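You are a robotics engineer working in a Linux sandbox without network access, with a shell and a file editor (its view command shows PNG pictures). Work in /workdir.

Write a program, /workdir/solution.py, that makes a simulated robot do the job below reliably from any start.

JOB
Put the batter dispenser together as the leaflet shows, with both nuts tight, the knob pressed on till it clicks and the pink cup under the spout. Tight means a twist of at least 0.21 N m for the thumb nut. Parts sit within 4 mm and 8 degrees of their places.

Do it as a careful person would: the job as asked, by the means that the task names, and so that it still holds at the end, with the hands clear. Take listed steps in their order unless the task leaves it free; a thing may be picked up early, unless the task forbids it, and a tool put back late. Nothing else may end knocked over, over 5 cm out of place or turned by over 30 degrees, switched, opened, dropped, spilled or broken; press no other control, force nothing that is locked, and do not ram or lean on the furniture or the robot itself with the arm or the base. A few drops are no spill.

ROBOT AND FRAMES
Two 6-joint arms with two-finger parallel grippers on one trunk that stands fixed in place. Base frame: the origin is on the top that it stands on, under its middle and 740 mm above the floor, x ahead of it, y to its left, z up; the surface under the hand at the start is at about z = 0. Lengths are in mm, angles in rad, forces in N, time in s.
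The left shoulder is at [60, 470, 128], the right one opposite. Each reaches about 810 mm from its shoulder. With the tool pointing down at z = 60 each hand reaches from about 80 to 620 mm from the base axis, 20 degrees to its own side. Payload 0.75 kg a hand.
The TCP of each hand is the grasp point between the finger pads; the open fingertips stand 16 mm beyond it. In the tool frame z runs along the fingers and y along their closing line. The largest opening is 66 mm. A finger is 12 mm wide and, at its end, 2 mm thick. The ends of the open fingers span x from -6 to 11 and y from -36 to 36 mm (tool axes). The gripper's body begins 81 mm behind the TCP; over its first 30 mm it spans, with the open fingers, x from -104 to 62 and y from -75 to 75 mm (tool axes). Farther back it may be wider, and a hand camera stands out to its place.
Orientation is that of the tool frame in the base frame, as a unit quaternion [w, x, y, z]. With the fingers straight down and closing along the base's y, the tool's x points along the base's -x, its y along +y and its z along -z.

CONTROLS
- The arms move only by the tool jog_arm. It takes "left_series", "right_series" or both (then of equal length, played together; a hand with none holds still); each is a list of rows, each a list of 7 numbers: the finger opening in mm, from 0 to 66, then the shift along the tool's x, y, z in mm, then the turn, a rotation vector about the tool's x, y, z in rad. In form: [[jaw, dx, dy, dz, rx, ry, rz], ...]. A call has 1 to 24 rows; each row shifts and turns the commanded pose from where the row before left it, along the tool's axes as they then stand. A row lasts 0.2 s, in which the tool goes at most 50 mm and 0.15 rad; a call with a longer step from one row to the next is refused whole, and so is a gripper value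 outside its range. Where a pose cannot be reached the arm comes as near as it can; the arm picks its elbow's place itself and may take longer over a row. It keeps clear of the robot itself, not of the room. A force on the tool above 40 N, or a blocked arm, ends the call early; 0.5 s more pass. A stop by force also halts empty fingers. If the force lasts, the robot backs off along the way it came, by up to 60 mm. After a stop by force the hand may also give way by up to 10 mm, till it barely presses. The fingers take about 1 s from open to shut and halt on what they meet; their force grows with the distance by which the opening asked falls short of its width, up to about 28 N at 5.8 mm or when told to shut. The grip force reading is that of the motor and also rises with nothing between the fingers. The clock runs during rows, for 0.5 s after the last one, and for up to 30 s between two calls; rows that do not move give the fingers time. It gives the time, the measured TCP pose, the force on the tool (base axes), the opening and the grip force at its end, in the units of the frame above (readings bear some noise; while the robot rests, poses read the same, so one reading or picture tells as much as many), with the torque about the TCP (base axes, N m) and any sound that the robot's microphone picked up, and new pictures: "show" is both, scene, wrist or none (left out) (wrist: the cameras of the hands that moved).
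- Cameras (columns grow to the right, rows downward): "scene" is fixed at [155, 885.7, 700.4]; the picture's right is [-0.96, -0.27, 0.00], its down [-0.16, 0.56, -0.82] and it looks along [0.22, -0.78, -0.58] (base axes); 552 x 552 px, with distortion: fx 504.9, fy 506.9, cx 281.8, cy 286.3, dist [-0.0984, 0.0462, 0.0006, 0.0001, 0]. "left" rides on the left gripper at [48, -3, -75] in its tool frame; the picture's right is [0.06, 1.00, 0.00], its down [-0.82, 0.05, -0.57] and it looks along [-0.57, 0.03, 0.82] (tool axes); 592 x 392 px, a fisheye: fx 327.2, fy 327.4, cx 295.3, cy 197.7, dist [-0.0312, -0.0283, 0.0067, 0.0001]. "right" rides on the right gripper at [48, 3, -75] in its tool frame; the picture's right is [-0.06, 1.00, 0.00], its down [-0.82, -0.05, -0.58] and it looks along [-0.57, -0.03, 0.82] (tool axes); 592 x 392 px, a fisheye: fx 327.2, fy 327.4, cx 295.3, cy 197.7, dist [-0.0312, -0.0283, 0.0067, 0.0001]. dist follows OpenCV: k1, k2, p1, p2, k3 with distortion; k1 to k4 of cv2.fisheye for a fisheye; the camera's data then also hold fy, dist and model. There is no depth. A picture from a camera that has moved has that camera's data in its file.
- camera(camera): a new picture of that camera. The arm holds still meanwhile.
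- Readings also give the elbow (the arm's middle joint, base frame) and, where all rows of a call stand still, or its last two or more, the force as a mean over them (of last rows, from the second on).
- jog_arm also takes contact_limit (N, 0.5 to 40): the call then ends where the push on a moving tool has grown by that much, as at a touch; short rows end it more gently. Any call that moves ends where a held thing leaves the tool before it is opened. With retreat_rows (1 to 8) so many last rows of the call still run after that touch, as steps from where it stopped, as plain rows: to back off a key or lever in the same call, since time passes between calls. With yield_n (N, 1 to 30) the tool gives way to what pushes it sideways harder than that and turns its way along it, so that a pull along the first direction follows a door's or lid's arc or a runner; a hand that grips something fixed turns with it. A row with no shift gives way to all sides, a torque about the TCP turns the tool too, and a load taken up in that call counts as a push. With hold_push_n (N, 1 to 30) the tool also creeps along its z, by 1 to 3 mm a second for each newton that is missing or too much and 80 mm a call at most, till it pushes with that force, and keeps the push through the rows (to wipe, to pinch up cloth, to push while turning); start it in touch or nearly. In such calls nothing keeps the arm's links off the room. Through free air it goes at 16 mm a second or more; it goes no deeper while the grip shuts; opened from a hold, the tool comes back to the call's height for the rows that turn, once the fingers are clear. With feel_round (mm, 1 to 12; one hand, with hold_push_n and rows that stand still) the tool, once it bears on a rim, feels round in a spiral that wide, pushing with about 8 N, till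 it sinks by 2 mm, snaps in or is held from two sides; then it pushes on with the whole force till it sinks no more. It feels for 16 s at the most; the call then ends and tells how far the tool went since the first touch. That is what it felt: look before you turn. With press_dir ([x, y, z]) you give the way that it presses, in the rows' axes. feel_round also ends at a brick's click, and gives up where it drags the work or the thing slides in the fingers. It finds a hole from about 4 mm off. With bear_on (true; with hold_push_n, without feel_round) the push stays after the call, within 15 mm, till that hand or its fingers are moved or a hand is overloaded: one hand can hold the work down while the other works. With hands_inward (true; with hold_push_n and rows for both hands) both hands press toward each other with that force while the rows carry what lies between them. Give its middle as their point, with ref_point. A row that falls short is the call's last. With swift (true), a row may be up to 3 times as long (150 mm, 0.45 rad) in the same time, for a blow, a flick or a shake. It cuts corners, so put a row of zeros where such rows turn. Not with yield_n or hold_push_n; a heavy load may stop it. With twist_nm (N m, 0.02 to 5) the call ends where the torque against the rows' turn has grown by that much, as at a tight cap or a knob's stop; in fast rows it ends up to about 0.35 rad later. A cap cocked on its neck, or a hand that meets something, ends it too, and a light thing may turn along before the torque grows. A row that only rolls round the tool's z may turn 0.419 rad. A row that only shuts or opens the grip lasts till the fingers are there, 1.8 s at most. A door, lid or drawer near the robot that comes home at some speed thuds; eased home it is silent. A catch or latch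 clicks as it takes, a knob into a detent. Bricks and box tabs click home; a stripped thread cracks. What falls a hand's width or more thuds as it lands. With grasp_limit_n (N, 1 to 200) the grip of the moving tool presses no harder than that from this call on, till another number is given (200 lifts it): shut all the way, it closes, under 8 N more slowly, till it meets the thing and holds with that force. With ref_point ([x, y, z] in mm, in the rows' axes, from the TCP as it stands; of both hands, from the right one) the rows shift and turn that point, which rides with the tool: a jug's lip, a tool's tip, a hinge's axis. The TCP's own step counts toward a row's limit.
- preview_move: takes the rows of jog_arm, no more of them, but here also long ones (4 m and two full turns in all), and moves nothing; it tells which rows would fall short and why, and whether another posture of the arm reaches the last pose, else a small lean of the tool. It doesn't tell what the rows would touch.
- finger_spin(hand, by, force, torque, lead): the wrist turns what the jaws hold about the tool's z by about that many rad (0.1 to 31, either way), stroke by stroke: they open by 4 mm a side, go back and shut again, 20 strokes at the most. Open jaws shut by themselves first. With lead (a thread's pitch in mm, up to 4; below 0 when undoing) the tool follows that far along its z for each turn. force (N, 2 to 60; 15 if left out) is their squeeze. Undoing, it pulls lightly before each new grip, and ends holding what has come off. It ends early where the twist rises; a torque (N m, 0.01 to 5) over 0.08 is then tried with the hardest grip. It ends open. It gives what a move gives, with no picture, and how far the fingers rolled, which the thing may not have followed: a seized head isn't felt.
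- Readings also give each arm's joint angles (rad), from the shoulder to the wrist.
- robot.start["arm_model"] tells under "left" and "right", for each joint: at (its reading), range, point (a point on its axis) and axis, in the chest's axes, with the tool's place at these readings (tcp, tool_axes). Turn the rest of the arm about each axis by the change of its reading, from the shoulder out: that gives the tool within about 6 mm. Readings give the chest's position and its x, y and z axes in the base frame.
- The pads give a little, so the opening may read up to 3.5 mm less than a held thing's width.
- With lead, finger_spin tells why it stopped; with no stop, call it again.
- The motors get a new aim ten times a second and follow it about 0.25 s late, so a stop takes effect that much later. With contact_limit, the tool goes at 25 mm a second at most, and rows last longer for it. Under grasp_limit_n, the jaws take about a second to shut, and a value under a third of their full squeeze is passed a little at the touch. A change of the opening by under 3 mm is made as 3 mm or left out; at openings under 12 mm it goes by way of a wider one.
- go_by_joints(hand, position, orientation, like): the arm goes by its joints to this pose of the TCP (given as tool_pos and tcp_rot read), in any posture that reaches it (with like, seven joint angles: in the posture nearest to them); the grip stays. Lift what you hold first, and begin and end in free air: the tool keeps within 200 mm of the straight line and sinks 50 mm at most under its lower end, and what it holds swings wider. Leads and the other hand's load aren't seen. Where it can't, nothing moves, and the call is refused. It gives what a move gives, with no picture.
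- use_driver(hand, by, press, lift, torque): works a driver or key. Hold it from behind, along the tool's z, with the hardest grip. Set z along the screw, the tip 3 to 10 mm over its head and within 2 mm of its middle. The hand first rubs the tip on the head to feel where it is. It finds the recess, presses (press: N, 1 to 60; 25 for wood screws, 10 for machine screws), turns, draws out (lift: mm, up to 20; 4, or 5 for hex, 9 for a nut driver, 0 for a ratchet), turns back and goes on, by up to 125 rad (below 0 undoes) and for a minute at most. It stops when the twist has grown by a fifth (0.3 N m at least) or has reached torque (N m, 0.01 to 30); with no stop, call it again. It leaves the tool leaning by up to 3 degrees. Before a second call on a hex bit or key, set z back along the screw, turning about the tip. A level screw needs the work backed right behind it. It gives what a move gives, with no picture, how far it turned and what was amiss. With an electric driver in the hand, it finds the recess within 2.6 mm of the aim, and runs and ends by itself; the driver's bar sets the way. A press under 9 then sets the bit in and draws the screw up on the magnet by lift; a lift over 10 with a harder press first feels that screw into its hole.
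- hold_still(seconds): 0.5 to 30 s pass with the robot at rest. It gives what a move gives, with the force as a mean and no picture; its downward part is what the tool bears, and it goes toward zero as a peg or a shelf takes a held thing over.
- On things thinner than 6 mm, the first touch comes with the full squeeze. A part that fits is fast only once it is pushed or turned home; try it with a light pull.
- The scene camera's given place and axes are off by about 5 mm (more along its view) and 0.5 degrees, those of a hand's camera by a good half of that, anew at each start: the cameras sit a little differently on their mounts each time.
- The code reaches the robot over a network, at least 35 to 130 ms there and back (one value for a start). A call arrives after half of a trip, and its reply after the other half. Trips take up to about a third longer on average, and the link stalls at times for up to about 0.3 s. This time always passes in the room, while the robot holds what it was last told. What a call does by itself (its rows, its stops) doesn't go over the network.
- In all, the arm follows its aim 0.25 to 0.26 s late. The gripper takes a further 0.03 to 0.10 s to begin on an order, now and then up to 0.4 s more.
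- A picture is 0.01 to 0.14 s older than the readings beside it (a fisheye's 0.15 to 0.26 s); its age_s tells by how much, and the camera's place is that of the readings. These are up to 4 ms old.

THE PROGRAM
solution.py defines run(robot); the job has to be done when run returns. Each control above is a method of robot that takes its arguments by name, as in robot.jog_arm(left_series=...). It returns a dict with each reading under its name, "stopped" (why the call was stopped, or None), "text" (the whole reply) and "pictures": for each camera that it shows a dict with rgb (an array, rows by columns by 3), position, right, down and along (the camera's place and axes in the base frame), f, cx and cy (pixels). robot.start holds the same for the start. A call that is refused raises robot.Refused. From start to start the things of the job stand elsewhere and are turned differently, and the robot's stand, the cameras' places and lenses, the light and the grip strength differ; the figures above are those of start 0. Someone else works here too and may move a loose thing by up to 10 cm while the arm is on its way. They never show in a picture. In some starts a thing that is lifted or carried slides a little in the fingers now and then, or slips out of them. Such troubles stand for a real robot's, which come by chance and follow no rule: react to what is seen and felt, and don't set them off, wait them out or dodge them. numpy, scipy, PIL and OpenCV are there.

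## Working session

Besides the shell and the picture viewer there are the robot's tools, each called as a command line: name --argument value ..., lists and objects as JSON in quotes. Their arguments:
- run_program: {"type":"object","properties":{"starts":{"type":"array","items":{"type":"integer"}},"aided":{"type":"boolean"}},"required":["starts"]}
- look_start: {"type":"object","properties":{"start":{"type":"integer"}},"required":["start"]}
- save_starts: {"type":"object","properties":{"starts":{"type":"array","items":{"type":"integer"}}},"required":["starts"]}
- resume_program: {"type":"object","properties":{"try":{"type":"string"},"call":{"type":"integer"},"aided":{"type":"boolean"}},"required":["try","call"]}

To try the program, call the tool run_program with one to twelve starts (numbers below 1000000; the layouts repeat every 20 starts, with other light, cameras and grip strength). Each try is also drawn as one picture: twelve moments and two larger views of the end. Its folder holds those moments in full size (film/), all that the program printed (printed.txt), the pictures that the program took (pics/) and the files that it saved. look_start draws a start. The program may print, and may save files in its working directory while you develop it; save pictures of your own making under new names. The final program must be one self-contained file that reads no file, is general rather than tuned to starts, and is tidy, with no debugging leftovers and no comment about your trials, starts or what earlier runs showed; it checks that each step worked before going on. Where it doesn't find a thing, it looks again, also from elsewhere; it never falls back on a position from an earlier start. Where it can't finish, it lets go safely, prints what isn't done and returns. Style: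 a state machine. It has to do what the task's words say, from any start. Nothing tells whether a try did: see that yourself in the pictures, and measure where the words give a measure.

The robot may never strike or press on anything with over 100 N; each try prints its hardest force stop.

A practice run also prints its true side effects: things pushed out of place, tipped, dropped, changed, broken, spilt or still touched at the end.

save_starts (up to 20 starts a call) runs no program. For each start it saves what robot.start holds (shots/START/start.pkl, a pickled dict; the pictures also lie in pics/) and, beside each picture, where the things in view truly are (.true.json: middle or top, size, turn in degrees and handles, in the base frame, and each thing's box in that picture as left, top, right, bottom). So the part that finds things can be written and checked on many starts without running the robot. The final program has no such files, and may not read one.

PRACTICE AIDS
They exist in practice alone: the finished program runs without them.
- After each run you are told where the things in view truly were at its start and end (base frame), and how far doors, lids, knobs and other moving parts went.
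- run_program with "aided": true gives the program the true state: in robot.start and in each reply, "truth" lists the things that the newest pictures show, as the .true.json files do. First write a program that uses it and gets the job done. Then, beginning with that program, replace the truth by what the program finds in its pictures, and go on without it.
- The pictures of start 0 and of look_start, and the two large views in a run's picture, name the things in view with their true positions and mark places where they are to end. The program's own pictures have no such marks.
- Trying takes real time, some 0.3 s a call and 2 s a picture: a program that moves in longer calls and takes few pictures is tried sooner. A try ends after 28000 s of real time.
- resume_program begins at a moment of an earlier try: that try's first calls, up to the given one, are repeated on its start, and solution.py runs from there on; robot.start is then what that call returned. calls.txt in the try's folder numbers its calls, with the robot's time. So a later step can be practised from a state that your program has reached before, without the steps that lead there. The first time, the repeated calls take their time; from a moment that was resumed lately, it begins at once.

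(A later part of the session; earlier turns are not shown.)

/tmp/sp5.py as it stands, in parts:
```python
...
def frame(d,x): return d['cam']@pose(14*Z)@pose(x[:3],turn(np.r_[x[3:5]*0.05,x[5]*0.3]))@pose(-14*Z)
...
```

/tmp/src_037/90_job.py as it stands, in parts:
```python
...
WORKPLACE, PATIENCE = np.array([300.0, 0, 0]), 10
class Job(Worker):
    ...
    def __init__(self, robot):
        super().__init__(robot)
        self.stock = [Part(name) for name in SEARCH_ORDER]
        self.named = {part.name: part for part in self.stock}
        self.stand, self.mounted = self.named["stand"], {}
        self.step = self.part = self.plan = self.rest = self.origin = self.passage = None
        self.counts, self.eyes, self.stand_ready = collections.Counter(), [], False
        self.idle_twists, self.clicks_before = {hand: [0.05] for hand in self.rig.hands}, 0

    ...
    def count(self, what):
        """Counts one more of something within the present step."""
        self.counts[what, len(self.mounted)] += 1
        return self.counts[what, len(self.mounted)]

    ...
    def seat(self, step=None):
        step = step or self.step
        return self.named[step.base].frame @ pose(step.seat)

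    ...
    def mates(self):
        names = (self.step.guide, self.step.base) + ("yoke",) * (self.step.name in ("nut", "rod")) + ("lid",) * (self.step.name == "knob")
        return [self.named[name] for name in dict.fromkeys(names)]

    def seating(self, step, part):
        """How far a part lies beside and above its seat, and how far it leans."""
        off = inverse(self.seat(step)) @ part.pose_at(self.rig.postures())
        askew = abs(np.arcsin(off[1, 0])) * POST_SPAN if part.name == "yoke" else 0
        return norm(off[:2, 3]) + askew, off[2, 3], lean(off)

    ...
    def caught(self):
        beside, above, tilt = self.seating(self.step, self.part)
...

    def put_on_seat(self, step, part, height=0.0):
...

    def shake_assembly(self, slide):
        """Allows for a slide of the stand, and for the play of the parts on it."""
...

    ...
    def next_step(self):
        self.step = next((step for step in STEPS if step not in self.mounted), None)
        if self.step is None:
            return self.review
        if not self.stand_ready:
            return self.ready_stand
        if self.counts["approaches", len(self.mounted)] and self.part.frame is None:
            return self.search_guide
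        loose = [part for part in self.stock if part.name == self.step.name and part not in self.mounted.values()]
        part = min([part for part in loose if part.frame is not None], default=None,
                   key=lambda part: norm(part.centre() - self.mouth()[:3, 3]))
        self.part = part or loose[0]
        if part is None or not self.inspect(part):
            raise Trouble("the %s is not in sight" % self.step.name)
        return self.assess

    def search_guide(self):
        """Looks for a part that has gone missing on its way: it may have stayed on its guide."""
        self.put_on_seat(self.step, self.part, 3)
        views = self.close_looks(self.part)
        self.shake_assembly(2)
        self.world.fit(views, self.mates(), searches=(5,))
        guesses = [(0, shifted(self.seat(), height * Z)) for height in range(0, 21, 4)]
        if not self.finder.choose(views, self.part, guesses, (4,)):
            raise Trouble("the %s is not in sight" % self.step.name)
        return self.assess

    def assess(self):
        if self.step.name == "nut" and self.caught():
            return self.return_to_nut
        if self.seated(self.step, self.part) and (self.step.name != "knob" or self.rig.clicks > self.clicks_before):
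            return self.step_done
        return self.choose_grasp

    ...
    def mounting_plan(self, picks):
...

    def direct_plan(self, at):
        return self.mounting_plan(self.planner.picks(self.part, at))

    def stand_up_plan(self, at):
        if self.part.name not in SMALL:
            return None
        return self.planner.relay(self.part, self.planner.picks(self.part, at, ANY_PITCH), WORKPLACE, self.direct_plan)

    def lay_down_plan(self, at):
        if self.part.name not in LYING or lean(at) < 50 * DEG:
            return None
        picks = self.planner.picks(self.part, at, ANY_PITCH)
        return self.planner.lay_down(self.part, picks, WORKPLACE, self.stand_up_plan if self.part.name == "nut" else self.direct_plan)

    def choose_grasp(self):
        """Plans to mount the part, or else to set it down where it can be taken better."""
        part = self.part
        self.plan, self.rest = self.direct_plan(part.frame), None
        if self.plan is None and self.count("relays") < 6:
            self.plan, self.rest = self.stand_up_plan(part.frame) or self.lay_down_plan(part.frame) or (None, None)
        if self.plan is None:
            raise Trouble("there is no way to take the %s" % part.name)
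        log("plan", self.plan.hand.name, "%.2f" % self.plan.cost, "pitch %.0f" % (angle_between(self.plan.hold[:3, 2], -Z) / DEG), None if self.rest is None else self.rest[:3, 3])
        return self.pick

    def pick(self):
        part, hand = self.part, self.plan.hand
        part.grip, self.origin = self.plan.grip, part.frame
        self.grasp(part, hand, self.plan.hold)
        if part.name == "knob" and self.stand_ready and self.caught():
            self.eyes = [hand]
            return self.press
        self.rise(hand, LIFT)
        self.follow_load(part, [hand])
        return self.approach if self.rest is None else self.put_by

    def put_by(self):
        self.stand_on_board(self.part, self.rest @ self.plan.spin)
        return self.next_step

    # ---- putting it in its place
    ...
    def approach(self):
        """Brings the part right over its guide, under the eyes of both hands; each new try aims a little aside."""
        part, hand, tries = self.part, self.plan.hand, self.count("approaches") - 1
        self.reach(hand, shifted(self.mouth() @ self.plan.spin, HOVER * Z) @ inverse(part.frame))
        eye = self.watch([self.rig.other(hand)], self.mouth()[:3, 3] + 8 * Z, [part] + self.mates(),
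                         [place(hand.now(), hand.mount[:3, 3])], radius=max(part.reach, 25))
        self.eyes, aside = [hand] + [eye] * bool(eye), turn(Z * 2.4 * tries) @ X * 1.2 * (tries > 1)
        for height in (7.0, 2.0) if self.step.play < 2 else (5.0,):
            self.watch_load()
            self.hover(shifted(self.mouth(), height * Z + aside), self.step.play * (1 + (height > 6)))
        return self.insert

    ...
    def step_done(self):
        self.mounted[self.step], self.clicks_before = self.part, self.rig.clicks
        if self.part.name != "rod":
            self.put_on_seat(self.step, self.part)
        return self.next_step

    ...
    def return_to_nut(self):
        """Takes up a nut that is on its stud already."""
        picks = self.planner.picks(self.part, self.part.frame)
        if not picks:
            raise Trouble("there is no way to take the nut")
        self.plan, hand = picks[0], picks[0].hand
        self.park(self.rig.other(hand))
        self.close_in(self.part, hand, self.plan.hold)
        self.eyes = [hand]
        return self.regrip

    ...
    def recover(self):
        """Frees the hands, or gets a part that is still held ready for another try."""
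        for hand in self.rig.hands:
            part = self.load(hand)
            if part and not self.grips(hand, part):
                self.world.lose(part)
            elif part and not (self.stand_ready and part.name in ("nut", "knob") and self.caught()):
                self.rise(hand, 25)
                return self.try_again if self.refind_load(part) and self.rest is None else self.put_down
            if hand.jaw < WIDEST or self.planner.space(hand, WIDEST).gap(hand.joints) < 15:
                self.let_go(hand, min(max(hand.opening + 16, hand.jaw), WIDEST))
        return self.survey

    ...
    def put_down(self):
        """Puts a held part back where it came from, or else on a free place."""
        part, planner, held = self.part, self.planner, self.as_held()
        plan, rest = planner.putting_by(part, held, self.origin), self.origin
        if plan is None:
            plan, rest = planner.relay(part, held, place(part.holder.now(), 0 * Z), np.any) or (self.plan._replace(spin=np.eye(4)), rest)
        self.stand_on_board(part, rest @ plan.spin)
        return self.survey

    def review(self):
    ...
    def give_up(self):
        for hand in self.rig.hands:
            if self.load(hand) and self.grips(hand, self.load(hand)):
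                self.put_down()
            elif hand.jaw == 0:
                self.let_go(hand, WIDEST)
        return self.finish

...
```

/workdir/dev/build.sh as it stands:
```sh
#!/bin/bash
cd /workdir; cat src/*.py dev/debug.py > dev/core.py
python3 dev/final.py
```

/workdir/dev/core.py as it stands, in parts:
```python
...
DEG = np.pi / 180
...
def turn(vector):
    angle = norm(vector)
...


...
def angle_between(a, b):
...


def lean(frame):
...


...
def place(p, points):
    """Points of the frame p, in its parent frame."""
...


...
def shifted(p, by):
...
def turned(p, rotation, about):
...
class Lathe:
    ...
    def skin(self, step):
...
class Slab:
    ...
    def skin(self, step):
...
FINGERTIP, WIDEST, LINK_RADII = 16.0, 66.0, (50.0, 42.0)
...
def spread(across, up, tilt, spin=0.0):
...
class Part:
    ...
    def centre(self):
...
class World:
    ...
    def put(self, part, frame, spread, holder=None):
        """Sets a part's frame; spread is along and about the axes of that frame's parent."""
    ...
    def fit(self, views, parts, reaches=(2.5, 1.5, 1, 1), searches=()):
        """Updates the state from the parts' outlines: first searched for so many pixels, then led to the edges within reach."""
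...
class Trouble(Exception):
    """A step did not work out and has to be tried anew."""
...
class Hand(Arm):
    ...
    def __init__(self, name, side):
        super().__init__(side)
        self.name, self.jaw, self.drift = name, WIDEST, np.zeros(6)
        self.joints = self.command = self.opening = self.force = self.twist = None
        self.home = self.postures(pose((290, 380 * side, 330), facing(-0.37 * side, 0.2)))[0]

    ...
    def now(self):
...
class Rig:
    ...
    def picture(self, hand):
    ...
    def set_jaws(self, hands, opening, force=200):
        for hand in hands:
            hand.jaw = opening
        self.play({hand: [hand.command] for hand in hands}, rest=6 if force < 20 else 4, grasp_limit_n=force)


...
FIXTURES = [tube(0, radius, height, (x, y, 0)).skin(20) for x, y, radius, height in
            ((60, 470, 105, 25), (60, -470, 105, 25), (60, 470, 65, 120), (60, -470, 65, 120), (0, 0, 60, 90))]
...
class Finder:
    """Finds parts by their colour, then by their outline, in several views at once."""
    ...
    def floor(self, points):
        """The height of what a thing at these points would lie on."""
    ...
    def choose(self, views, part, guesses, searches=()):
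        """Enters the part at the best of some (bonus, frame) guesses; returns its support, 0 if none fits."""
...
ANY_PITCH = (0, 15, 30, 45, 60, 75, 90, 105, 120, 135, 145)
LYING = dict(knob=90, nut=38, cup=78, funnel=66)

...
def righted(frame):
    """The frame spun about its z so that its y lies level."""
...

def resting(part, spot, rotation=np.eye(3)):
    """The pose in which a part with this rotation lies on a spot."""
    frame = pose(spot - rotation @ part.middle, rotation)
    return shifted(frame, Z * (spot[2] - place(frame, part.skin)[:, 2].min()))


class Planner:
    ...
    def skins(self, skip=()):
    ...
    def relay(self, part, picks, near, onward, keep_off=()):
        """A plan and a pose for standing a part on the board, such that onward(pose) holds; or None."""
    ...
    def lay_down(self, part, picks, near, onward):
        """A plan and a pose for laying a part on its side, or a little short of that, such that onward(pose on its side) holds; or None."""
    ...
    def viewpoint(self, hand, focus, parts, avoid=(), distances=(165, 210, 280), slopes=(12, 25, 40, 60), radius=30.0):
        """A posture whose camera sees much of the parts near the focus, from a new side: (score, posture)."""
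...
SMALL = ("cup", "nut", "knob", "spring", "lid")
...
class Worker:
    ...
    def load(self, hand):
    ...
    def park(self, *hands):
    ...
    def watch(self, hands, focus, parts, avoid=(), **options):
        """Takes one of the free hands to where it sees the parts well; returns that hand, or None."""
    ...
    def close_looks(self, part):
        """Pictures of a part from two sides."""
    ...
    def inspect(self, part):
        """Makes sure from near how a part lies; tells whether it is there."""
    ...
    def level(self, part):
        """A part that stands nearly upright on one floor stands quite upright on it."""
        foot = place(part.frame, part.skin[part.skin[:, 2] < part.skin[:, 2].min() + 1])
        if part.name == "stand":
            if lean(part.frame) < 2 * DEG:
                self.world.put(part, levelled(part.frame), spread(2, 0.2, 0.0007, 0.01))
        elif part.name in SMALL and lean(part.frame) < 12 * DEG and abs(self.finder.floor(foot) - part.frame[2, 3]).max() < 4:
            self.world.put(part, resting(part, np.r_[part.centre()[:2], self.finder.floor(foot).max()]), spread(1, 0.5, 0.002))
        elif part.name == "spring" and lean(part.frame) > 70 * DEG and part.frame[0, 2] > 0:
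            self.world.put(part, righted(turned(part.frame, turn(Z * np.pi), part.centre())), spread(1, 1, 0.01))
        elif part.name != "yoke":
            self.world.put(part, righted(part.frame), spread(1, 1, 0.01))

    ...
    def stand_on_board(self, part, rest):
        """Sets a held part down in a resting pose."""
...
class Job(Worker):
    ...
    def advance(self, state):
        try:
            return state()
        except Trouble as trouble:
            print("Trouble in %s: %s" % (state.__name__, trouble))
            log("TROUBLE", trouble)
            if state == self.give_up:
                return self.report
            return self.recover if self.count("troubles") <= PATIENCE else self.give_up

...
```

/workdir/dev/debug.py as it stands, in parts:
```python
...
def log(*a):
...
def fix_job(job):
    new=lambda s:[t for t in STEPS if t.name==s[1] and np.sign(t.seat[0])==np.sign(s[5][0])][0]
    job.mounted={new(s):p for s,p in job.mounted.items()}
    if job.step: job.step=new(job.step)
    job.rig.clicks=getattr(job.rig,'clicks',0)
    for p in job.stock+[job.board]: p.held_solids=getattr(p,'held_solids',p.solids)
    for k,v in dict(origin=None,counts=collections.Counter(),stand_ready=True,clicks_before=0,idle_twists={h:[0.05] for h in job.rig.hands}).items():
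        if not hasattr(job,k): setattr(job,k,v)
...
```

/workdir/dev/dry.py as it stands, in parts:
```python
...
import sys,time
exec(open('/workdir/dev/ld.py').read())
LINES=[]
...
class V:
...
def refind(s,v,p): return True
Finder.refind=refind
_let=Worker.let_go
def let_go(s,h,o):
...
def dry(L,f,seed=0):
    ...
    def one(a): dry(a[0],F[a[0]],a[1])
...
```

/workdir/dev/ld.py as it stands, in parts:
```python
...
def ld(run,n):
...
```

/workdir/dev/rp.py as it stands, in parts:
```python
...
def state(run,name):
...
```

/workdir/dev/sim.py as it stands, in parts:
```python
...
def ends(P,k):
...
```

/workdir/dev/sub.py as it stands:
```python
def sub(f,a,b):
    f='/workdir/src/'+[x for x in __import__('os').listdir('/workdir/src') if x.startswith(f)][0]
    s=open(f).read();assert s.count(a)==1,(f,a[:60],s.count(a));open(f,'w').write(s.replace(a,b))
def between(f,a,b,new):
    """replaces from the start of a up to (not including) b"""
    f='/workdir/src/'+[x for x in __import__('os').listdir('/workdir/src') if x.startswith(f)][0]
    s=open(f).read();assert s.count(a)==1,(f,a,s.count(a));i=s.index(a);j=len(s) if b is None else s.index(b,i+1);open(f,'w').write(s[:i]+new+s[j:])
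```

```bash
cd /workdir; python3 - <<'EOF'
exec(open('/workdir/dev/sub.py').read())
# either end of a lying spring
sub('86','''        elif part.name == "spring" and lean(part.frame) > 70 * DEG and part.frame[0, 2] > 0:
            self.world.put(part, righted(turned(part.frame, turn(Z * np.pi), part.centre())), spread(1, 1, 0.01))
''','')
sub('80','LYING = dict(knob=90, nut=38, cup=78, funnel=66)','LYING = dict(knob=90, nut=38, cup=78, funnel=66, spring=90)')
sub('80','''def resting(part,''','''def ends(part, frame):
    """The frames that fit a part in this pose: either end of a lying spring can be its foot."""
    either = part.name == "spring" and lean(frame) > 60 * DEG
    return [frame] + [righted(turned(frame, turn(Z * np.pi), place(frame, part.middle)))] * either


def resting(part,''')
between('90','    def direct_plan(self, at):','    def pick(self):','''    def direct_plan(self, at):
        plan = self.mounting_plan(self.planner.picks(self.part, at))
        return plan and (plan, None)

    def stand_up_plan(self, at):
        if self.part.name not in SMALL:
            return None
        return self.planner.relay(self.part, self.planner.picks(self.part, at, ANY_PITCH), WORKPLACE, self.direct_plan)

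    def lay_down_plan(self, at):
        if self.part.name not in LYING or lean(at) < 50 * DEG:
            return None
        picks = self.planner.picks(self.part, at, ANY_PITCH)
        return self.planner.lay_down(self.part, picks, WORKPLACE, self.stand_up_plan if self.part.name == "nut" else self.direct_plan)

    def choose_grasp(self):
        """Plans to mount the part, or else to set it down where it can be taken better."""
        part = self.part
        for way in (self.direct_plan, self.stand_up_plan, self.lay_down_plan):
            found = [(*plan, at) for at in ends(part, part.frame) for plan in [way(at)] if plan]
            if found and (way == self.direct_plan or self.count("relays") < 6):
                self.plan, self.rest, at = min(found, key=lambda option: option[0].cost)
                if at is not part.frame:
                    self.world.put(part, at, spread(1, 1, 0.01))
                log("plan", self.plan.hand.name, "%.2f" % self.plan.cost, "pitch %.0f" % (angle_between(self.plan.hold[:3, 2], -Z) / DEG), None if self.rest is None else self.rest[:3, 3])
                return self.pick
        raise Trouble("there is no way to take the %s" % part.name)

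''')
# a part that was left at its guide
sub('90','''        self.counts, self.eyes, self.stand_ready = collections.Counter(), [], False''','''        self.counts, self.eyes, self.stand_ready, self.at_guide = collections.Counter(), [], False, False''')
sub('90','''        if self.counts["approaches", len(self.mounted)] and self.part.frame is None:
            return self.search_guide''','''        if self.at_guide:
            return self.search_guide''')
between('90','    def search_guide(self):','    def assess(self):','''    def search_guide(self):
        """Looks whether a part that was lost sight of at its guide has stayed there. A nut that is seen elsewhere may be the other one."""
        part, views, guesses = self.part, [], [(0, shifted(self.seat(), height * Z)) for height in range(0, 21, 4)]
        if part.frame is not None and not self.caught():
            views, guesses = self.close_looks(part), guesses + [(-1 * (part.name == "nut"), part.frame)]
        self.put_on_seat(self.step, part, 3)
        views += self.close_looks(part)
        self.shake_assembly(2)
        self.world.fit(views, self.mates(), searches=(5,))
        if not self.finder.choose(views, part, guesses, (4,)):
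            raise Trouble("the %s is not in sight" % part.name)
        self.at_guide = self.seating(self.step, part)[0] < 15 and self.seating(self.step, part)[1] > -15
        return self.assess if self.at_guide else self.next_step

''')
sub('90','''        part, hand, tries = self.part, self.plan.hand, self.count("approaches") - 1
''','''        part, hand, tries, self.at_guide = self.part, self.plan.hand, self.count("approaches") - 1, True
''')
sub('90','''        self.mounted[self.step], self.clicks_before = self.part, self.rig.clicks
''','''        self.mounted[self.step], self.clicks_before, self.at_guide = self.part, self.rig.clicks, False
''')
sub('90','''        self.stand_on_board(self.part, self.rest @ self.plan.spin)
''','''        self.stand_on_board(self.part, self.rest @ self.plan.spin)
        self.at_guide = False
''')
sub('90','''        self.stand_on_board(part, rest @ plan.spin)
        return self.survey''','''        self.stand_on_board(part, rest @ plan.spin)
        self.at_guide = False
        return self.survey''')
sub('90','''        self.plan, hand = picks[0], picks[0].hand
''','''        self.plan, hand, self.at_guide = picks[0], picks[0].hand, True
''')
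sub('90','''                self.let_go(hand, min(max(hand.opening + 16, hand.jaw), WIDEST))''','''                self.let_go(hand, hand.jaw or hand.last_gape)''')
sub('90','''                self.let_go(hand, WIDEST)
        return self.finish''','''                self.let_go(hand, hand.last_gape)
        return self.finish''')
sub('70','self.name, self.jaw, self.drift = name, WIDEST, np.zeros(6)','self.name, self.jaw, self.last_gape, self.drift = name, WIDEST, WIDEST, np.zeros(6)')
sub('70','''            hand.jaw = opening
        self.play''','''            hand.jaw, hand.last_gape = opening, hand.jaw or hand.last_gape
        self.play''')
s=open('/workdir/dev/debug.py').read()
s=s.replace("for k,v in dict(origin=None,","for h in job.rig.hands: h.last_gape=getattr(h,'last_gape',47.)\n    for k,v in dict(at_guide=False,origin=None,")
open('/workdir/dev/debug.py','w').write(s)
s=open('/workdir/dev/dry.py').read()
s=s.replace("Finder.refind=refind","Finder.refind=refind;Finder.find_coils=lambda *a:1.0")
open('/workdir/dev/dry.py','w').write(s)
EOF
dev/build.sh; grep -n "direct_plan\|put_down" src/*.py | cut -c1-150; sed -n '/def review/,/def give_up/p' src/90_job.py
```

```text
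unused []
undefined set()
2456 lines; longest 151
src/90_job.py:199:    def direct_plan(self, at):
src/90_job.py:206:        return self.planner.relay(self.part, self.planner.picks(self.part, at, ANY_PITCH), WORKPLACE, self.direct_plan)
src/90_job.py:212:        return self.planner.lay_down(self.part, picks, WORKPLACE, self.stand_up_plan if self.part.name == "nut" else self.direct_pla
src/90_job.py:217:        for way in (self.direct_plan, self.stand_up_plan, self.lay_down_plan):
src/90_job.py:219:            if found and (way == self.direct_plan or self.count("relays") < 6):
src/90_job.py:435:                return self.try_again if self.refind_load(part) and self.rest is None else self.put_down
src/90_job.py:447:            return self.put_down
src/90_job.py:451:    def put_down(self):
src/90_job.py:476:                self.put_down()
    def review(self):
        """Looks whether the parts that lie loose in the dispenser are still in place."""
        if self.count("reviews") < 3:
            for step in (STEPS[0], STEPS[7]):
                part = self.mounted[step]
                views = self.close_looks(part)
                self.shake_assembly(1.5)
                if views and not self.seen_on_seat(views, step, part, [self.named[step.base]]):
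                    del self.mounted[step]
                    return self.next_step
        return self.finish

    def give_up(self):
```

```bash
cd /workdir; cat > /tmp/ly2.py <<'EOF'
exec(open('/workdir/dev/ld.py').read())
import time
core.log=lambda *a:None
j=ld('037_start154','0599_choose_grasp');p=j.part;rng=np.random.default_rng(int(sys.argv[1]))
pts=np.vstack(j.planner.skins([p,j.board])+FIXTURES+[place(j.board.frame,s.skin(8)) for s in j.board.solids[1:]]);T=cKDTree(pts[:,:2])
n=0
while n<14:
    s=np.r_[rng.uniform(130,560),rng.uniform(-330,330),0]
    if T.query(s[:2])[0]<25: continue
    n+=1;s[2]=j.finder.floor(s);h=rng.uniform(0,360);t=time.time()
    j.world.put(p,righted(resting(p,s,turn(Z*h*DEG)@turn(Y*np.pi/2))),spread(1,1,.01));j.counts.clear()
    try: j.choose_grasp();r='%s pitch %.0f %s'%(j.plan.hand.name,angle_between(j.plan.hold[:3,2],-Z)/DEG,'direct' if j.rest is None else 'relay lean %.0f'%(lean(j.rest)/DEG))
    except Trouble: r='NONE'
    print(s.round(),round(h),r,'%.0fs'%(time.time()-t),flush=True)
EOF
export OMP_NUM_THREADS=1; (python3 /tmp/ly2.py 1 > /tmp/o1.txt & python3 /tmp/ly2.py 2 > /tmp/o2.txt; wait); cat /tmp/o1.txt /tmp/o2.txt; time python3 dev/dry.py all
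```

```text
5 0 14s BAD the nut is not in sight in next_step at the second nut tight: [441.9 -45.7  12. ] [ -0.   0. -90.] deg relays ['second'] Traceback (most recent call last):
Traceback (most recent call last):
  File "/tmp/ly2.py", line 12, in <module>
    try: j.choose_grasp();r='%s pitch %.0f %s'%(j.plan.hand.name,angle_between(j.plan.hold[:3,2],-Z)/DEG,'direct' if j.rest is None else 'relay lean %.0f'%(lean(j.rest)/DEG))
         ~~~~~~~~~~~~~~^^
  File "/tmp/ly2.py", line 12, in <module>
    try: j.choose_grasp();r='%s pitch %.0f %s'%(j.plan.hand.name,angle_between(j.plan.hold[:3,2],-Z)/DEG,'direct' if j.rest is None else 'relay lean %.0f'%(lean(j.rest)/DEG))
         ~~~~~~~~~~~~~~^^
  File "/workdir/dev/core.py", line 2203, in choose_grasp
    found = [(*plan, at) for at in ends(part, part.frame) for plan in [way(at)] if plan]
                                   ~~~~^^^^^^^^^^^^^^^^^^
  File "/workdir/dev/core.py", line 2203, in choose_grasp
    found = [(*plan, at) for at in ends(part, part.frame) for plan in [way(at)] if plan]
                                   ~~~~^^^^^^^^^^^^^^^^^^
  File "/workdir/dev/core.py", line 1470, in ends
    return [frame] + [righted(turned(frame, turn(Z * np.pi), place(frame, part.middle)))] * either
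                     ~~~~~~~~~~~~~~~~~~~~~~~~~~~~~~~~~~~~~~~~~~~~~~~~~~~~~~~~~~~~~~~~~~~~~^~~~~~~~
  File "/workdir/dev/core.py", line 1470, in ends
    return [frame] + [righted(turned(frame, turn(Z * np.pi), place(frame, part.middle)))] * either
                     ~~~~~~~~~~~~~~~~~~~~~~~~~~~~~~~~~~~~~~~~~~~~~~~~~~~~~~~~~~~~~~~~~~~~~^~~~~~~~
TypeError: can't multiply sequence by non-int of type 'numpy.bool'
TypeError: can't multiply sequence by non-int of type 'numpy.bool'
multiprocessing.pool.RemoteTraceback: 
"""
Traceback (most recent call last):
  File "/workdir/dev/dry.py", line 66, in one
    def one(a): dry(a[0],F[a[0]],a[1])
                ~~~^^^^^^^^^^^^^^^^^^^
  File "/workdir/dev/dry.py", line 54, in dry
    try: state=state()
               ~~~~~^^
  File "/workdir/dev/core.py", line 2080, in survey
    if not self.finder.find_board(views):
           ~~~~~~~~~~~~~~~~~~~~~~^^^^^^^
  File "/workdir/dev/core.py", line 1270, in find_board
    grid, masks, options = table_grid(8), {view: view.free for view in views}, []
                                                 ^^^^^^^^^
AttributeError: 'V' object has no attribute 'free'
"""

The above exception was the direct cause of the following exception:

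Traceback (most recent call last):
  File "/workdir/dev/dry.py", line 67, in <module>
    with Pool(2) as p: p.map(one,[(L,s) for s in seeds for L in Ls],1)
                       ~~~~~^^^^^^^^^^^^^^^^^^^^^^^^^^^^^^^^^^^^^^^^^^
AttributeError: 'V' object has no attribute 'free'

real	1m27.623s
user	2m49.674s
sys	0m0.507s
```

```bash
cd /workdir; python3 - <<'EOF'
exec(open('/workdir/dev/sub.py').read())
sub('80','''    either = part.name == "spring" and lean(frame) > 60 * DEG
    return [frame] + [righted(turned(frame, turn(Z * np.pi), place(frame, part.middle)))] * either
''','''    if part.name == "spring" and lean(frame) > 60 * DEG:
        return [frame, righted(turned(frame, turn(Z * np.pi), place(frame, part.middle)))]
    return [frame]
''')
sub('90','''        except Trouble as trouble:
            print("Trouble in %s: %s" % (state.__name__, trouble))
            log("TROUBLE", trouble)
''','''        except Exception as trouble:
            print("Trouble in %s: %s" % (state.__name__, trouble))
            log("TROUBLE", trouble, "" if isinstance(trouble, Trouble) else "BUG " + __import__("traceback").format_exc())
''')
s=open('/workdir/dev/dry.py').read()
s=s.replace("Finder.refind=refind;","Job.survey=lambda s:s.next_step;Finder.refind=refind;")
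open('/workdir/dev/dry.py','w').write(s)
EOF
dev/build.sh; export OMP_NUM_THREADS=1; (python3 /tmp/ly2.py 1 > /tmp/o1.txt & python3 /tmp/ly2.py 2 > /tmp/o2.txt; wait); cat /tmp/o1.txt /tmp/o2.txt; time python3 dev/dry.py all
```

```text
unused []
undefined set()
2457 lines; longest 151
[192. 296.  12.] 112 left pitch 60 direct 2s
[312. 216.  12.] 147 left pitch 50 direct 2s
[454.  25.  12.] 119 left pitch 60 direct 2s
[ 469. -130.   12.] 163 right pitch 105 relay lean 90 16s
[188. -64.  12.] 73 NONE 12s
[243. 165.  12.] 101 left pitch 60 direct 2s
[339. 317.  12.] 346 left pitch 60 direct 2s
[442.  27.  12.] 100 right pitch 50 direct 2s
[199. 310.  12.] 186 left pitch 60 direct 2s
[180.  82.  12.] 280 left pitch 60 direct 3s
[394. 275.  12.] 14 left pitch 60 direct 2s
[157.  93.  12.] 307 left pitch 50 direct 2s
[ 385. -158.   12.] 302 right pitch 50 direct 2s
[ 454. -232.   12.] 295 right pitch 50 direct 2s
[ 480. -269.    0.] 216 NONE 6s
[ 154. -149.    0.] 237 NONE 11s
[ 372. -231.   12.] 156 right pitch 105 relay lean 90 18s
[418. -51.  12.] 228 NONE 7s
[422. 230.  12.] 232 left pitch 60 direct 2s
[318. 259.  12.] 221 left pitch 50 direct 2s
[487.  -1.   0.] 249 NONE 5s
[147. 133.   0.] 164 left pitch 105 relay lean 90 14s
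[296. 313.  12.] 213 left pitch 50 direct 2s
[459. -61.  12.] 71 right pitch 60 direct 2s
[ 390. -256.   12.] 7 right pitch 60 direct 2s
[ 488. -264.    0.] 162 right pitch 60 direct 1s
[453.  49.  12.] 222 left pitch 75 relay lean 90 13s
[227. 125.  12.] 200 NONE 12s
0 0 26s ok relays ['second'] 
1 0 43s ok relays ['cup', 'cup', 'first'] carry
2 0 26s ok relays ['cup', 'first'] carry
3 0 27s ok relays ['first'] carry
5 0 12s BAD the nut is not in sight in next_step at the second nut tight: [441.9 -45.7  12. ] [ -0.   0. -90.] deg relays ['second'] 
4 0 32s ok relays ['cup', 'cup', 'second'] carry
6 0 29s ok relays ['second'] carry
7 0 33s ok relays ['second', 'knob'] carry
9 0 36s ok relays ['cup', 'first'] carry
8 0 52s ok relays ['cup', 'second'] carry
10 0 31s ok relays ['second', 'funnel'] 
12 0 24s ok relays ['first'] carry
11 0 51s ok relays ['second', 'spring'] 
14 0 33s ok relays ['second'] 
13 0 48s ok relays ['cup', 'cup', 'first', 'second'] carry
15 0 30s ok relays ['second'] 
19 0 44s ok relays ['second'] carry
real	4m59.356s
user	9m32.562s
sys	0m0.569s
```

```bash
cd /workdir; tail -8 /tmp/dry_5_0.txt | cut -c1-200; cat > /tmp/d5.py <<'EOF'
exec(open('/workdir/dev/ld.py').read())
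j=pickle.load(open('/tmp/dry_5_0.pkl','rb'))
for q in j.world.parts: print(q.name,q.centre().round(),q.holder)
p=j.part
for h in j.rig.hands: print(h.name,h.now()[:3,3],j.planner.viewpoint(h,p.centre(),[p],[],radius=p.reach,distances=(140,185,250),slopes=(20,32,45,60)))
EOF
OMP_NUM_THREADS=1 python3 /tmp/d5.py
```

```text
   grip opening 31.0
   in hand [ 8.  -0.  20.1] [168.8 -22.2 -45.2] deg
STATE put_by the second nut tight
     lower h 5.0 push -0.0 off [-0. -0.] [3.4 0.7 4. ]
     lower h 1.5 push -0.0 off [-0. -0.] [3.4 0.7 4. ]
     lower h -1.5 push -0.0 off [-0. -0.] [3.4 0.7 4. ]
     lower h -4.5 push -0.0 off [-0. -0.] [3.4 0.7 4. ]
STATE next_step the second nut tight
board [317. -20.  20.] None
stand [282. -20. 107.] None
leaflet [650. 275.  94.] None
lid [ 150. -260.   25.] None
yoke [282. -20. 176.] None
funnel [ 311. -356.   81.] None
cup [282. -20.  53.] None
knob [458.  85.  25.] None
rod [ 416. -206.  107.] None
nut [282.  75. 188.] None
nut [442. -46.  21.] None
spring [ 377. -136.   26.] None
left [293.3 381.1 329.5] (0, None)
right [435.3 -70.4  67.6] (0, None)
```

```bash
cd /workdir; python3 - <<'EOF'
exec(open('/workdir/dev/sub.py').read())
between('86','    def close_looks(self, part):','    def inspect(','''    def close_looks(self, part):
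        """Pictures of a part from two sides; where none is free, the hands are cleared and look from farther off."""
        views, near = [], max(140, 2.2 * part.reach)
        for _ in range(3):
            hand = self.watch(self.rig.hands, part.centre(), [part], [view.eye for view in views], radius=part.reach,
                              distances=(near, near + 45, near + 110), slopes=(20, 32, 45, 60))
            if hand:
                views.append(self.rig.picture(hand))
            else:
                self.park(*self.rig.hands)
                near += 50
            if len(views) == 2:
                break
        return views

''')
EOF
dev/build.sh; OMP_NUM_THREADS=1 python3 dev/dry.py 5,11; cat dev/stub.py; cat solution.py | head -20
```

```text
unused []
undefined set()
2462 lines; longest 151
5 0 35s ok relays ['second'] 
11 0 53s ok relays ['second', 'spring'] 
import sys;sys.path.insert(0,'/workdir/dev')
from core import *
def run(robot):
    dev_run(robot,lambda j,s:j.counts['troubles',len(j.mounted)]>6)
import sys;sys.path.insert(0,'/workdir/dev')
from core import *
def run(robot):
    dev_run(robot,lambda j,s:j.counts['troubles',len(j.mounted)]>6)
```

run_program --starts '[170,171,174,175,176,177,178,173]' --aided true

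```text
start 170: the program ran to its end; ended at 1221 s after 630 calls; force stops 0; side effects: none; picture: runs/038_start170/film.png
truly, at the start (base frame, mm): dispenser stand middle [241.0, 48.0, 103.0], turned -96.0 degrees; small pink cup middle [406.0, -175.0, 27.0], turned 171.0 degrees; funnel yoke middle [351.0, 313.0, 28.0], turned 0.0 degrees; batter funnel middle [589.0, 5.0, 36.0], turned -98.0 degrees; valve rod middle [466.0, -157.0, 105.0], turned -90.0 degrees; valve spring middle [346.0, 50.0, 26.0], turned -52.0 degrees; funnel lid middle [473.0, -318.0, 27.0], turned -75.0 degrees; thumb nut middle [197.0, 216.0, 14.0], turned 69.0 degrees; thumb nut middle [404.0, 126.0, 21.0], turned 124.0 degrees; valve knob middle [459.0, 196.0, 25.0], turned -115.0 degrees; dispenser board middle [366.0, 28.0, 20.0], turned -90.0 degrees; dispenser leaflet middle [642.0, 323.0, 133.0], turned -90.0 degrees
truly, at the end (base frame, mm): dispenser stand middle [246.0, 49.0, 103.0], turned -98.0 degrees; small pink cup middle [246.0, 47.0, 53.0], turned 147.0 degrees; funnel yoke middle [247.0, 49.0, 176.0], turned -98.0 degrees; batter funnel middle [590.0, 4.0, 36.0], turned -98.0 degrees; valve rod middle [466.0, -157.0, 105.0], turned -90.0 degrees; valve spring middle [346.0, 50.0, 26.0], turned -52.0 degrees; funnel lid middle [474.0, -318.0, 27.0], turned -75.0 degrees; thumb nut middle [260.0, 143.0, 188.0], turned -31.0 degrees; thumb nut middle [242.0, -40.0, 197.0], turned -117.0 degrees; valve knob middle [459.0, 196.0, 25.0], turned -115.0 degrees; dispenser board middle [366.0, 28.0, 20.0], turned -90.0 degrees; dispenser leaflet middle [642.0, 323.0, 133.0], turned -90.0 degrees
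Trouble in insert: the nut has slipped
Trouble in regrip: the nut is not seen on its stud
Trouble in search_guide: the nut is not in sight
Trouble in search_guide: the nut is not in sight
Trouble in search_guide: the nut is not in sight
Trouble in search_guide: the nut is not in sight
Trouble in search_guide: the nut is not in sight

start 171: the program ran to its end; ended at 1259 s after 703 calls; force stops 0; side effects: none; picture: runs/038_start171/film.png
truly, at the start (base frame, mm): dispenser stand middle [283.0, -18.0, 103.0], turned -102.0 degrees; small pink cup middle [210.0, -192.0, 27.0], turned 66.0 degrees; funnel yoke middle [351.0, 313.0, 28.0], turned 0.0 degrees; batter funnel middle [417.0, -310.0, 80.0], turned -23.0 degrees; valve rod middle [466.0, -157.0, 105.0], turned -90.0 degrees; valve spring middle [541.0, 25.0, 7.0], turned -91.0 degrees; funnel lid middle [215.0, -322.0, 27.0], turned -14.0 degrees; thumb nut middle [179.0, 180.0, 9.0], turned -87.0 degrees; thumb nut middle [443.0, 93.0, 21.0], turned 144.0 degrees; valve knob middle [301.0, 208.0, 25.0], turned 144.0 degrees; dispenser board middle [366.0, 28.0, 20.0], turned -90.0 degrees; dispenser leaflet middle [643.0, 325.0, 133.0], turned -91.0 degrees
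truly, at the end (base frame, mm): dispenser stand middle [285.0, -18.0, 103.0], turned -102.0 degrees; small pink cup middle [285.0, -18.0, 53.0], turned 18.0 degrees; funnel yoke middle [285.0, -18.0, 176.0], turned -102.0 degrees; batter funnel middle [286.0, -18.0, 151.0], turned 1.0 degrees; valve rod middle [286.0, -19.0, 177.0], turned -61.0 degrees; funnel lid middle [287.0, -19.0, 226.0], turned -143.0 degrees; thumb nut middle [265.0, -111.0, 188.0], turned 152.0 degrees; thumb nut middle [304.0, 75.0, 188.0], turned 99.0 degrees; valve knob middle [287.0, -20.0, 273.0], turned 88.0 degrees; steamer cloth middle [472.0, -535.0, 27.0], its own corners [[395.0, -482.0, 3.0], [361.0, -587.0, 2.0], [506.0, -607.0, 0.0], [500.0, -397.0, 47.0]], 25% lying open; dispenser leaflet middle [643.0, 325.0, 133.0], turned -91.0 degrees
The dispenser is put together.

start 174: the program ran to its end; ended at 1229 s after 669 calls; force stops 0; side effects: none; picture: runs/038_start174/film.png
truly, at the start (base frame, mm): dispenser stand middle [281.0, -22.0, 103.0], turned -90.0 degrees; small pink cup middle [408.0, -90.0, 27.0], turned -168.0 degrees; funnel yoke middle [301.0, 263.0, 28.0], turned 0.0 degrees; batter funnel middle [450.0, -338.0, 80.0], turned -39.0 degrees; valve rod middle [416.0, -207.0, 105.0], turned -90.0 degrees; valve spring middle [411.0, 16.0, 26.0], turned 103.0 degrees; funnel lid middle [229.0, -250.0, 27.0], turned 28.0 degrees; thumb nut middle [119.0, 159.0, 9.0], turned 144.0 degrees; thumb nut middle [396.0, 153.0, 21.0], turned 5.0 degrees; valve knob middle [349.0, 146.0, 25.0], turned -170.0 degrees; dispenser board middle [316.0, -22.0, 20.0], turned -90.0 degrees; dispenser leaflet middle [594.0, 285.0, 133.0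], turned -89.0 degrees
truly, at the end (base frame, mm): dispenser stand middle [282.0, -22.0, 103.0], turned -90.0 degrees; small pink cup middle [281.0, -22.0, 53.0], turned -152.0 degrees; funnel yoke middle [282.0, -22.0, 176.0], turned -90.0 degrees; batter funnel middle [282.0, -21.0, 151.0], turned 29.0 degrees; valve rod middle [282.0, -21.0, 177.0], turned -70.0 degrees; funnel lid middle [282.0, -21.0, 226.0], turned -77.0 degrees; thumb nut middle [282.0, -117.0, 188.0], turned 105.0 degrees; thumb nut middle [282.0, 73.0, 188.0], turned -50.0 degrees; valve knob middle [282.0, -20.0, 273.0], turned 160.0 degrees; steamer cloth middle [423.0, -585.0, 27.0], its own corners [[345.0, -532.0, 3.0], [312.0, -637.0, 2.0], [456.0, -656.0, 0.0], [450.0, -447.0, 47.0]], 25% lying open; dispenser leaflet middle [594.0, 285.0, 133.0], turned -89.0 degrees
The dispenser is put together.

start 175: the program ran to its end; ended at 1188 s after 674 calls; force stops 0; side effects: none; picture: runs/038_start175/film.png
truly, at the start (base frame, mm): dispenser stand middle [223.0, -9.0, 103.0], turned 134.0 degrees; small pink cup middle [246.0, -208.0, 27.0], turned 59.0 degrees; funnel yoke middle [301.0, 263.0, 28.0], turned 0.0 degrees; batter funnel middle [354.0, -384.0, 80.0], turned -177.0 degrees; valve rod middle [416.0, -207.0, 105.0], turned -90.0 degrees; valve spring middle [394.0, -105.0, 26.0], turned 43.0 degrees; funnel lid middle [228.0, -340.0, 27.0], turned 8.0 degrees; thumb nut middle [118.0, 199.0, 9.0], turned 12.0 degrees; thumb nut middle [352.0, 172.0, 21.0], turned -169.0 degrees; valve knob middle [386.0, 102.0, 25.0], turned 93.0 degrees; dispenser board middle [316.0, -22.0, 20.0], turned -90.0 degrees; dispenser leaflet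 middle [588.0, 278.0, 133.0], turned -90.0 degrees
truly, at the end (base frame, mm): dispenser stand middle [224.0, -8.0, 103.0], turned 134.0 degrees; small pink cup middle [223.0, -10.0, 53.0], turned 88.0 degrees; funnel yoke middle [224.0, -8.0, 176.0], turned -46.0 degrees; batter funnel middle [225.0, -8.0, 151.0], turned -131.0 degrees; valve rod middle [225.0, -8.0, 177.0], turned -47.0 degrees; funnel lid middle [226.0, -8.0, 226.0], turned -99.0 degrees; thumb nut middle [158.0, 60.0, 188.0], turned 16.0 degrees; thumb nut middle [289.0, -77.0, 188.0], turned -165.0 degrees; valve knob middle [225.0, -7.0, 273.0], turned 62.0 degrees; steamer cloth middle [423.0, -585.0, 27.0], its own corners [[345.0, -532.0, 3.0], [312.0, -637.0, 2.0], [456.0, -656.0, 0.0], [450.0, -447.0, 47.0]], 25% lying open; dispenser leaflet middle [588.0, 278.0, 133.0], turned -90.0 degrees
The dispenser is put together.

start 176: the program ran to its end; ended at 1393 s after 746 calls; force stops 0; side effects: none; picture: runs/038_start176/film.png
truly, at the start (base frame, mm): dispenser stand middle [377.0, -48.0, 103.0], turned -178.0 degrees; small pink cup middle [207.0, -163.0, 27.0], turned 22.0 degrees; funnel yoke middle [351.0, 313.0, 28.0], turned 0.0 degrees; batter funnel middle [470.0, -262.0, 80.0], turned -164.0 degrees; valve rod middle [466.0, -157.0, 105.0], turned -90.0 degrees; valve spring middle [536.0, -133.0, 14.0], turned -39.0 degrees; funnel lid middle [262.0, -321.0, 27.0], turned 88.0 degrees; thumb nut middle [232.0, 86.0, 21.0], turned -141.0 degrees; thumb nut middle [493.0, 255.0, 21.0], turned -86.0 degrees; valve knob middle [455.0, 146.0, 25.0], turned 31.0 degrees; dispenser board middle [366.0, 28.0, 20.0], turned -90.0 degrees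; dispenser leaflet middle [638.0, 328.0, 133.0], turned -90.0 degrees
truly, at the end (base frame, mm): dispenser stand middle [354.0, 2.0, 103.0], turned -107.0 degrees; small pink cup middle [354.0, 3.0, 53.0], turned -6.0 degrees; funnel yoke middle [353.0, 1.0, 176.0], turned -107.0 degrees; batter funnel middle [470.0, -262.0, 80.0], turned -164.0 degrees; valve rod middle [466.0, -157.0, 105.0], turned -90.0 degrees; valve spring middle [536.0, -133.0, 14.0], turned -39.0 degrees; funnel lid middle [262.0, -321.0, 27.0], turned 88.0 degrees; thumb nut middle [381.0, 93.0, 188.0], turned -41.0 degrees; thumb nut middle [242.0, 73.0, 21.0], turned -148.0 degrees; valve knob middle [455.0, 146.0, 25.0], turned 31.0 degrees; dispenser board middle [366.0, 28.0, 20.0], turned -90.0 degrees; steamer cloth middle [472.0, -535.0, 27.0], its own corners [[395.0, -482.0, 3.0], [361.0, -587.0, 2.0], [506.0, -607.0, 0.0], [500.0, -397.0, 47.0]], 25% lying open
Trouble in insert: the yoke does not go on
Trouble in choose_grasp: there is no way to take the nut
Trouble in choose_grasp: there is no way to take the nut
Trouble in choose_grasp: there is no way to take the nut
Trouble in choose_grasp: there is no way to take the nut
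Trouble in choose_grasp: there is no way to take the nut
Trouble in choose_grasp: there is no way to take the nut
Trouble in choose_grasp: there is no way to take the nut

start 177: the program ran to its end; ended at 1363 s after 781 calls; force stops 0; side effects: none; picture: runs/038_start177/film.png
truly, at the start (base frame, mm): dispenser stand middle [362.0, -125.0, 103.0], turned 178.0 degrees; small pink cup middle [191.0, -64.0, 21.0], turned -123.0 degrees; funnel yoke middle [351.0, 213.0, 28.0], turned 0.0 degrees; batter funnel middle [438.0, -344.0, 80.0], turned -73.0 degrees; valve rod middle [466.0, -257.0, 105.0], turned -90.0 degrees; valve spring middle [505.0, -177.0, 26.0], turned 99.0 degrees; funnel lid middle [269.0, -340.0, 27.0], turned -77.0 degrees; thumb nut middle [176.0, 70.0, 9.0], turned -179.0 degrees; thumb nut middle [508.0, 58.0, 21.0], turned 10.0 degrees; valve knob middle [325.0, 111.0, 25.0], turned -161.0 degrees; dispenser board middle [366.0, -72.0, 20.0], turned -90.0 degrees; dispenser leaflet middle [646.0, 218.0, 133.0], turned -90.0 degrees
truly, at the end (base frame, mm): dispenser stand middle [365.0, -34.0, 103.0], turned 119.0 degrees; small pink cup middle [364.0, -34.0, 53.0], turned -173.0 degrees; funnel yoke middle [366.0, -34.0, 176.0], turned -61.0 degrees; batter funnel middle [366.0, -33.0, 151.0], turned -34.0 degrees; valve rod middle [366.0, -33.0, 177.0], turned -65.0 degrees; funnel lid middle [367.0, -32.0, 226.0], turned 72.0 degrees; thumb nut middle [320.0, 50.0, 188.0], turned 141.0 degrees; thumb nut middle [411.0, -117.0, 188.0], turned -161.0 degrees; valve knob middle [367.0, -33.0, 273.0], turned -131.0 degrees; steamer cloth middle [472.0, -635.0, 27.0], its own corners [[395.0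, -582.0, 3.0], [361.0, -687.0, 2.0], [506.0, -707.0, 0.0], [500.0, -497.0, 47.0]], 25% lying open
The dispenser is put together.

start 178: the program ran to its end; ended at 1217 s after 680 calls; force stops 0; side effects: none; picture: runs/038_start178/film.png
truly, at the start (base frame, mm): dispenser stand middle [262.0, -13.0, 103.0], turned -40.0 degrees; small pink cup middle [397.0, -186.0, 27.0], turned 64.0 degrees; funnel yoke middle [351.0, 263.0, 28.0], turned 0.0 degrees; batter funnel middle [483.0, -72.0, 80.0], turned 0.0 degrees; valve rod middle [466.0, -207.0, 105.0], turned -90.0 degrees; valve spring middle [497.0, -176.0, 26.0], turned -114.0 degrees; funnel lid middle [344.0, -326.0, 27.0], turned 70.0 degrees; thumb nut middle [192.0, 167.0, 11.0], turned -161.0 degrees; thumb nut middle [409.0, 147.0, 21.0], turned -167.0 degrees; valve knob middle [490.0, 145.0, 25.0], turned -78.0 degrees; dispenser board middle [366.0, -22.0, 20.0], turned -90.0 degrees; dispenser leaflet middle [638.0, 278.0, 133.0], turned -90.0 degrees
truly, at the end (base frame, mm): dispenser stand middle [264.0, -12.0, 103.0], turned -40.0 degrees; small pink cup middle [263.0, -12.0, 53.0], turned 129.0 degrees; funnel yoke middle [265.0, -12.0, 176.0], turned -40.0 degrees; batter funnel middle [265.0, -11.0, 151.0], turned 50.0 degrees; valve rod middle [266.0, -11.0, 177.0], turned -63.0 degrees; funnel lid middle [266.0, -11.0, 226.0], turned 105.0 degrees; thumb nut middle [191.0, 49.0, 188.0], turned 99.0 degrees; thumb nut middle [337.0, -72.0, 188.0], turned 116.0 degrees; valve knob middle [267.0, -11.0, 273.0], turned -103.0 degrees; steamer cloth middle [473.0, -585.0, 27.0], its own corners [[395.0, -532.0, 3.0], [362.0, -637.0, 2.0], [506.0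, -656.0, 0.0], [500.0, -447.0, 47.0]], 25% lying open; dispenser leaflet middle [638.0, 278.0, 133.0], turned -90.0 degrees
The dispenser is put together.

start 173: the program ran to its end; ended at 1240 s after 628 calls; force stops 0; side effects: none; picture: runs/038_start173/film.png
truly, at the start (base frame, mm): dispenser stand middle [463.0, -128.0, 97.0], turned 4.0 degrees; small pink cup middle [254.0, -56.0, 27.0], turned -25.0 degrees; funnel yoke middle [348.0, 227.0, 28.0], turned -1.0 degrees; batter funnel middle [389.0, -397.0, 80.0], turned -106.0 degrees; valve rod middle [455.0, -245.0, 105.0], turned -91.0 degrees; valve spring middle [499.0, -273.0, 26.0], turned -164.0 degrees; funnel lid middle [198.0, -226.0, 27.0], turned -48.0 degrees; thumb nut middle [186.0, 207.0, 15.0], turned 3.0 degrees; thumb nut middle [354.0, 106.0, 21.0], turned -55.0 degrees; valve knob middle [481.0, 81.0, 25.0], turned -46.0 degrees; dispenser board middle [358.0, -59.0, 20.0], turned -91.0 degrees; dispenser leaflet middle [650.0, 280.0, 133.0], turned -90.0 degrees
truly, at the end (base frame, mm): dispenser stand middle [325.0, -20.0, 103.0], turned -67.0 degrees; small pink cup middle [324.0, -22.0, 53.0], turned -47.0 degrees; funnel yoke middle [325.0, -21.0, 176.0], turned -68.0 degrees; batter funnel middle [367.0, -389.0, 80.0], turned -107.0 degrees; valve rod middle [436.0, -239.0, 105.0], turned -92.0 degrees; valve spring middle [480.0, -267.0, 26.0], turned -165.0 degrees; funnel lid middle [179.0, -213.0, 27.0], turned -49.0 degrees; thumb nut middle [185.0, 207.0, 15.0], turned 179.0 degrees; thumb nut middle [217.0, -91.0, 21.0], turned -69.0 degrees; valve knob middle [469.0, 87.0, 25.0], turned -47.0 degrees; dispenser board middle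 [343.0, -50.0, 20.0], turned -92.0 degrees; dispenser leaflet middle [650.0, 280.0, 133.0], turned -90.0 degrees
Trouble in pick: the nut is not where it was
Trouble in choose_grasp: there is no way to take the nut
Trouble in choose_grasp: there is no way to take the nut
Trouble in choose_grasp: there is no way to take the nut
Trouble in choose_grasp: there is no way to take the nut
Trouble in choose_grasp: there is no way to take the nut
Trouble in choose_grasp: there is no way to take the nut
Trouble in choose_grasp: there is no way to take the nut
```

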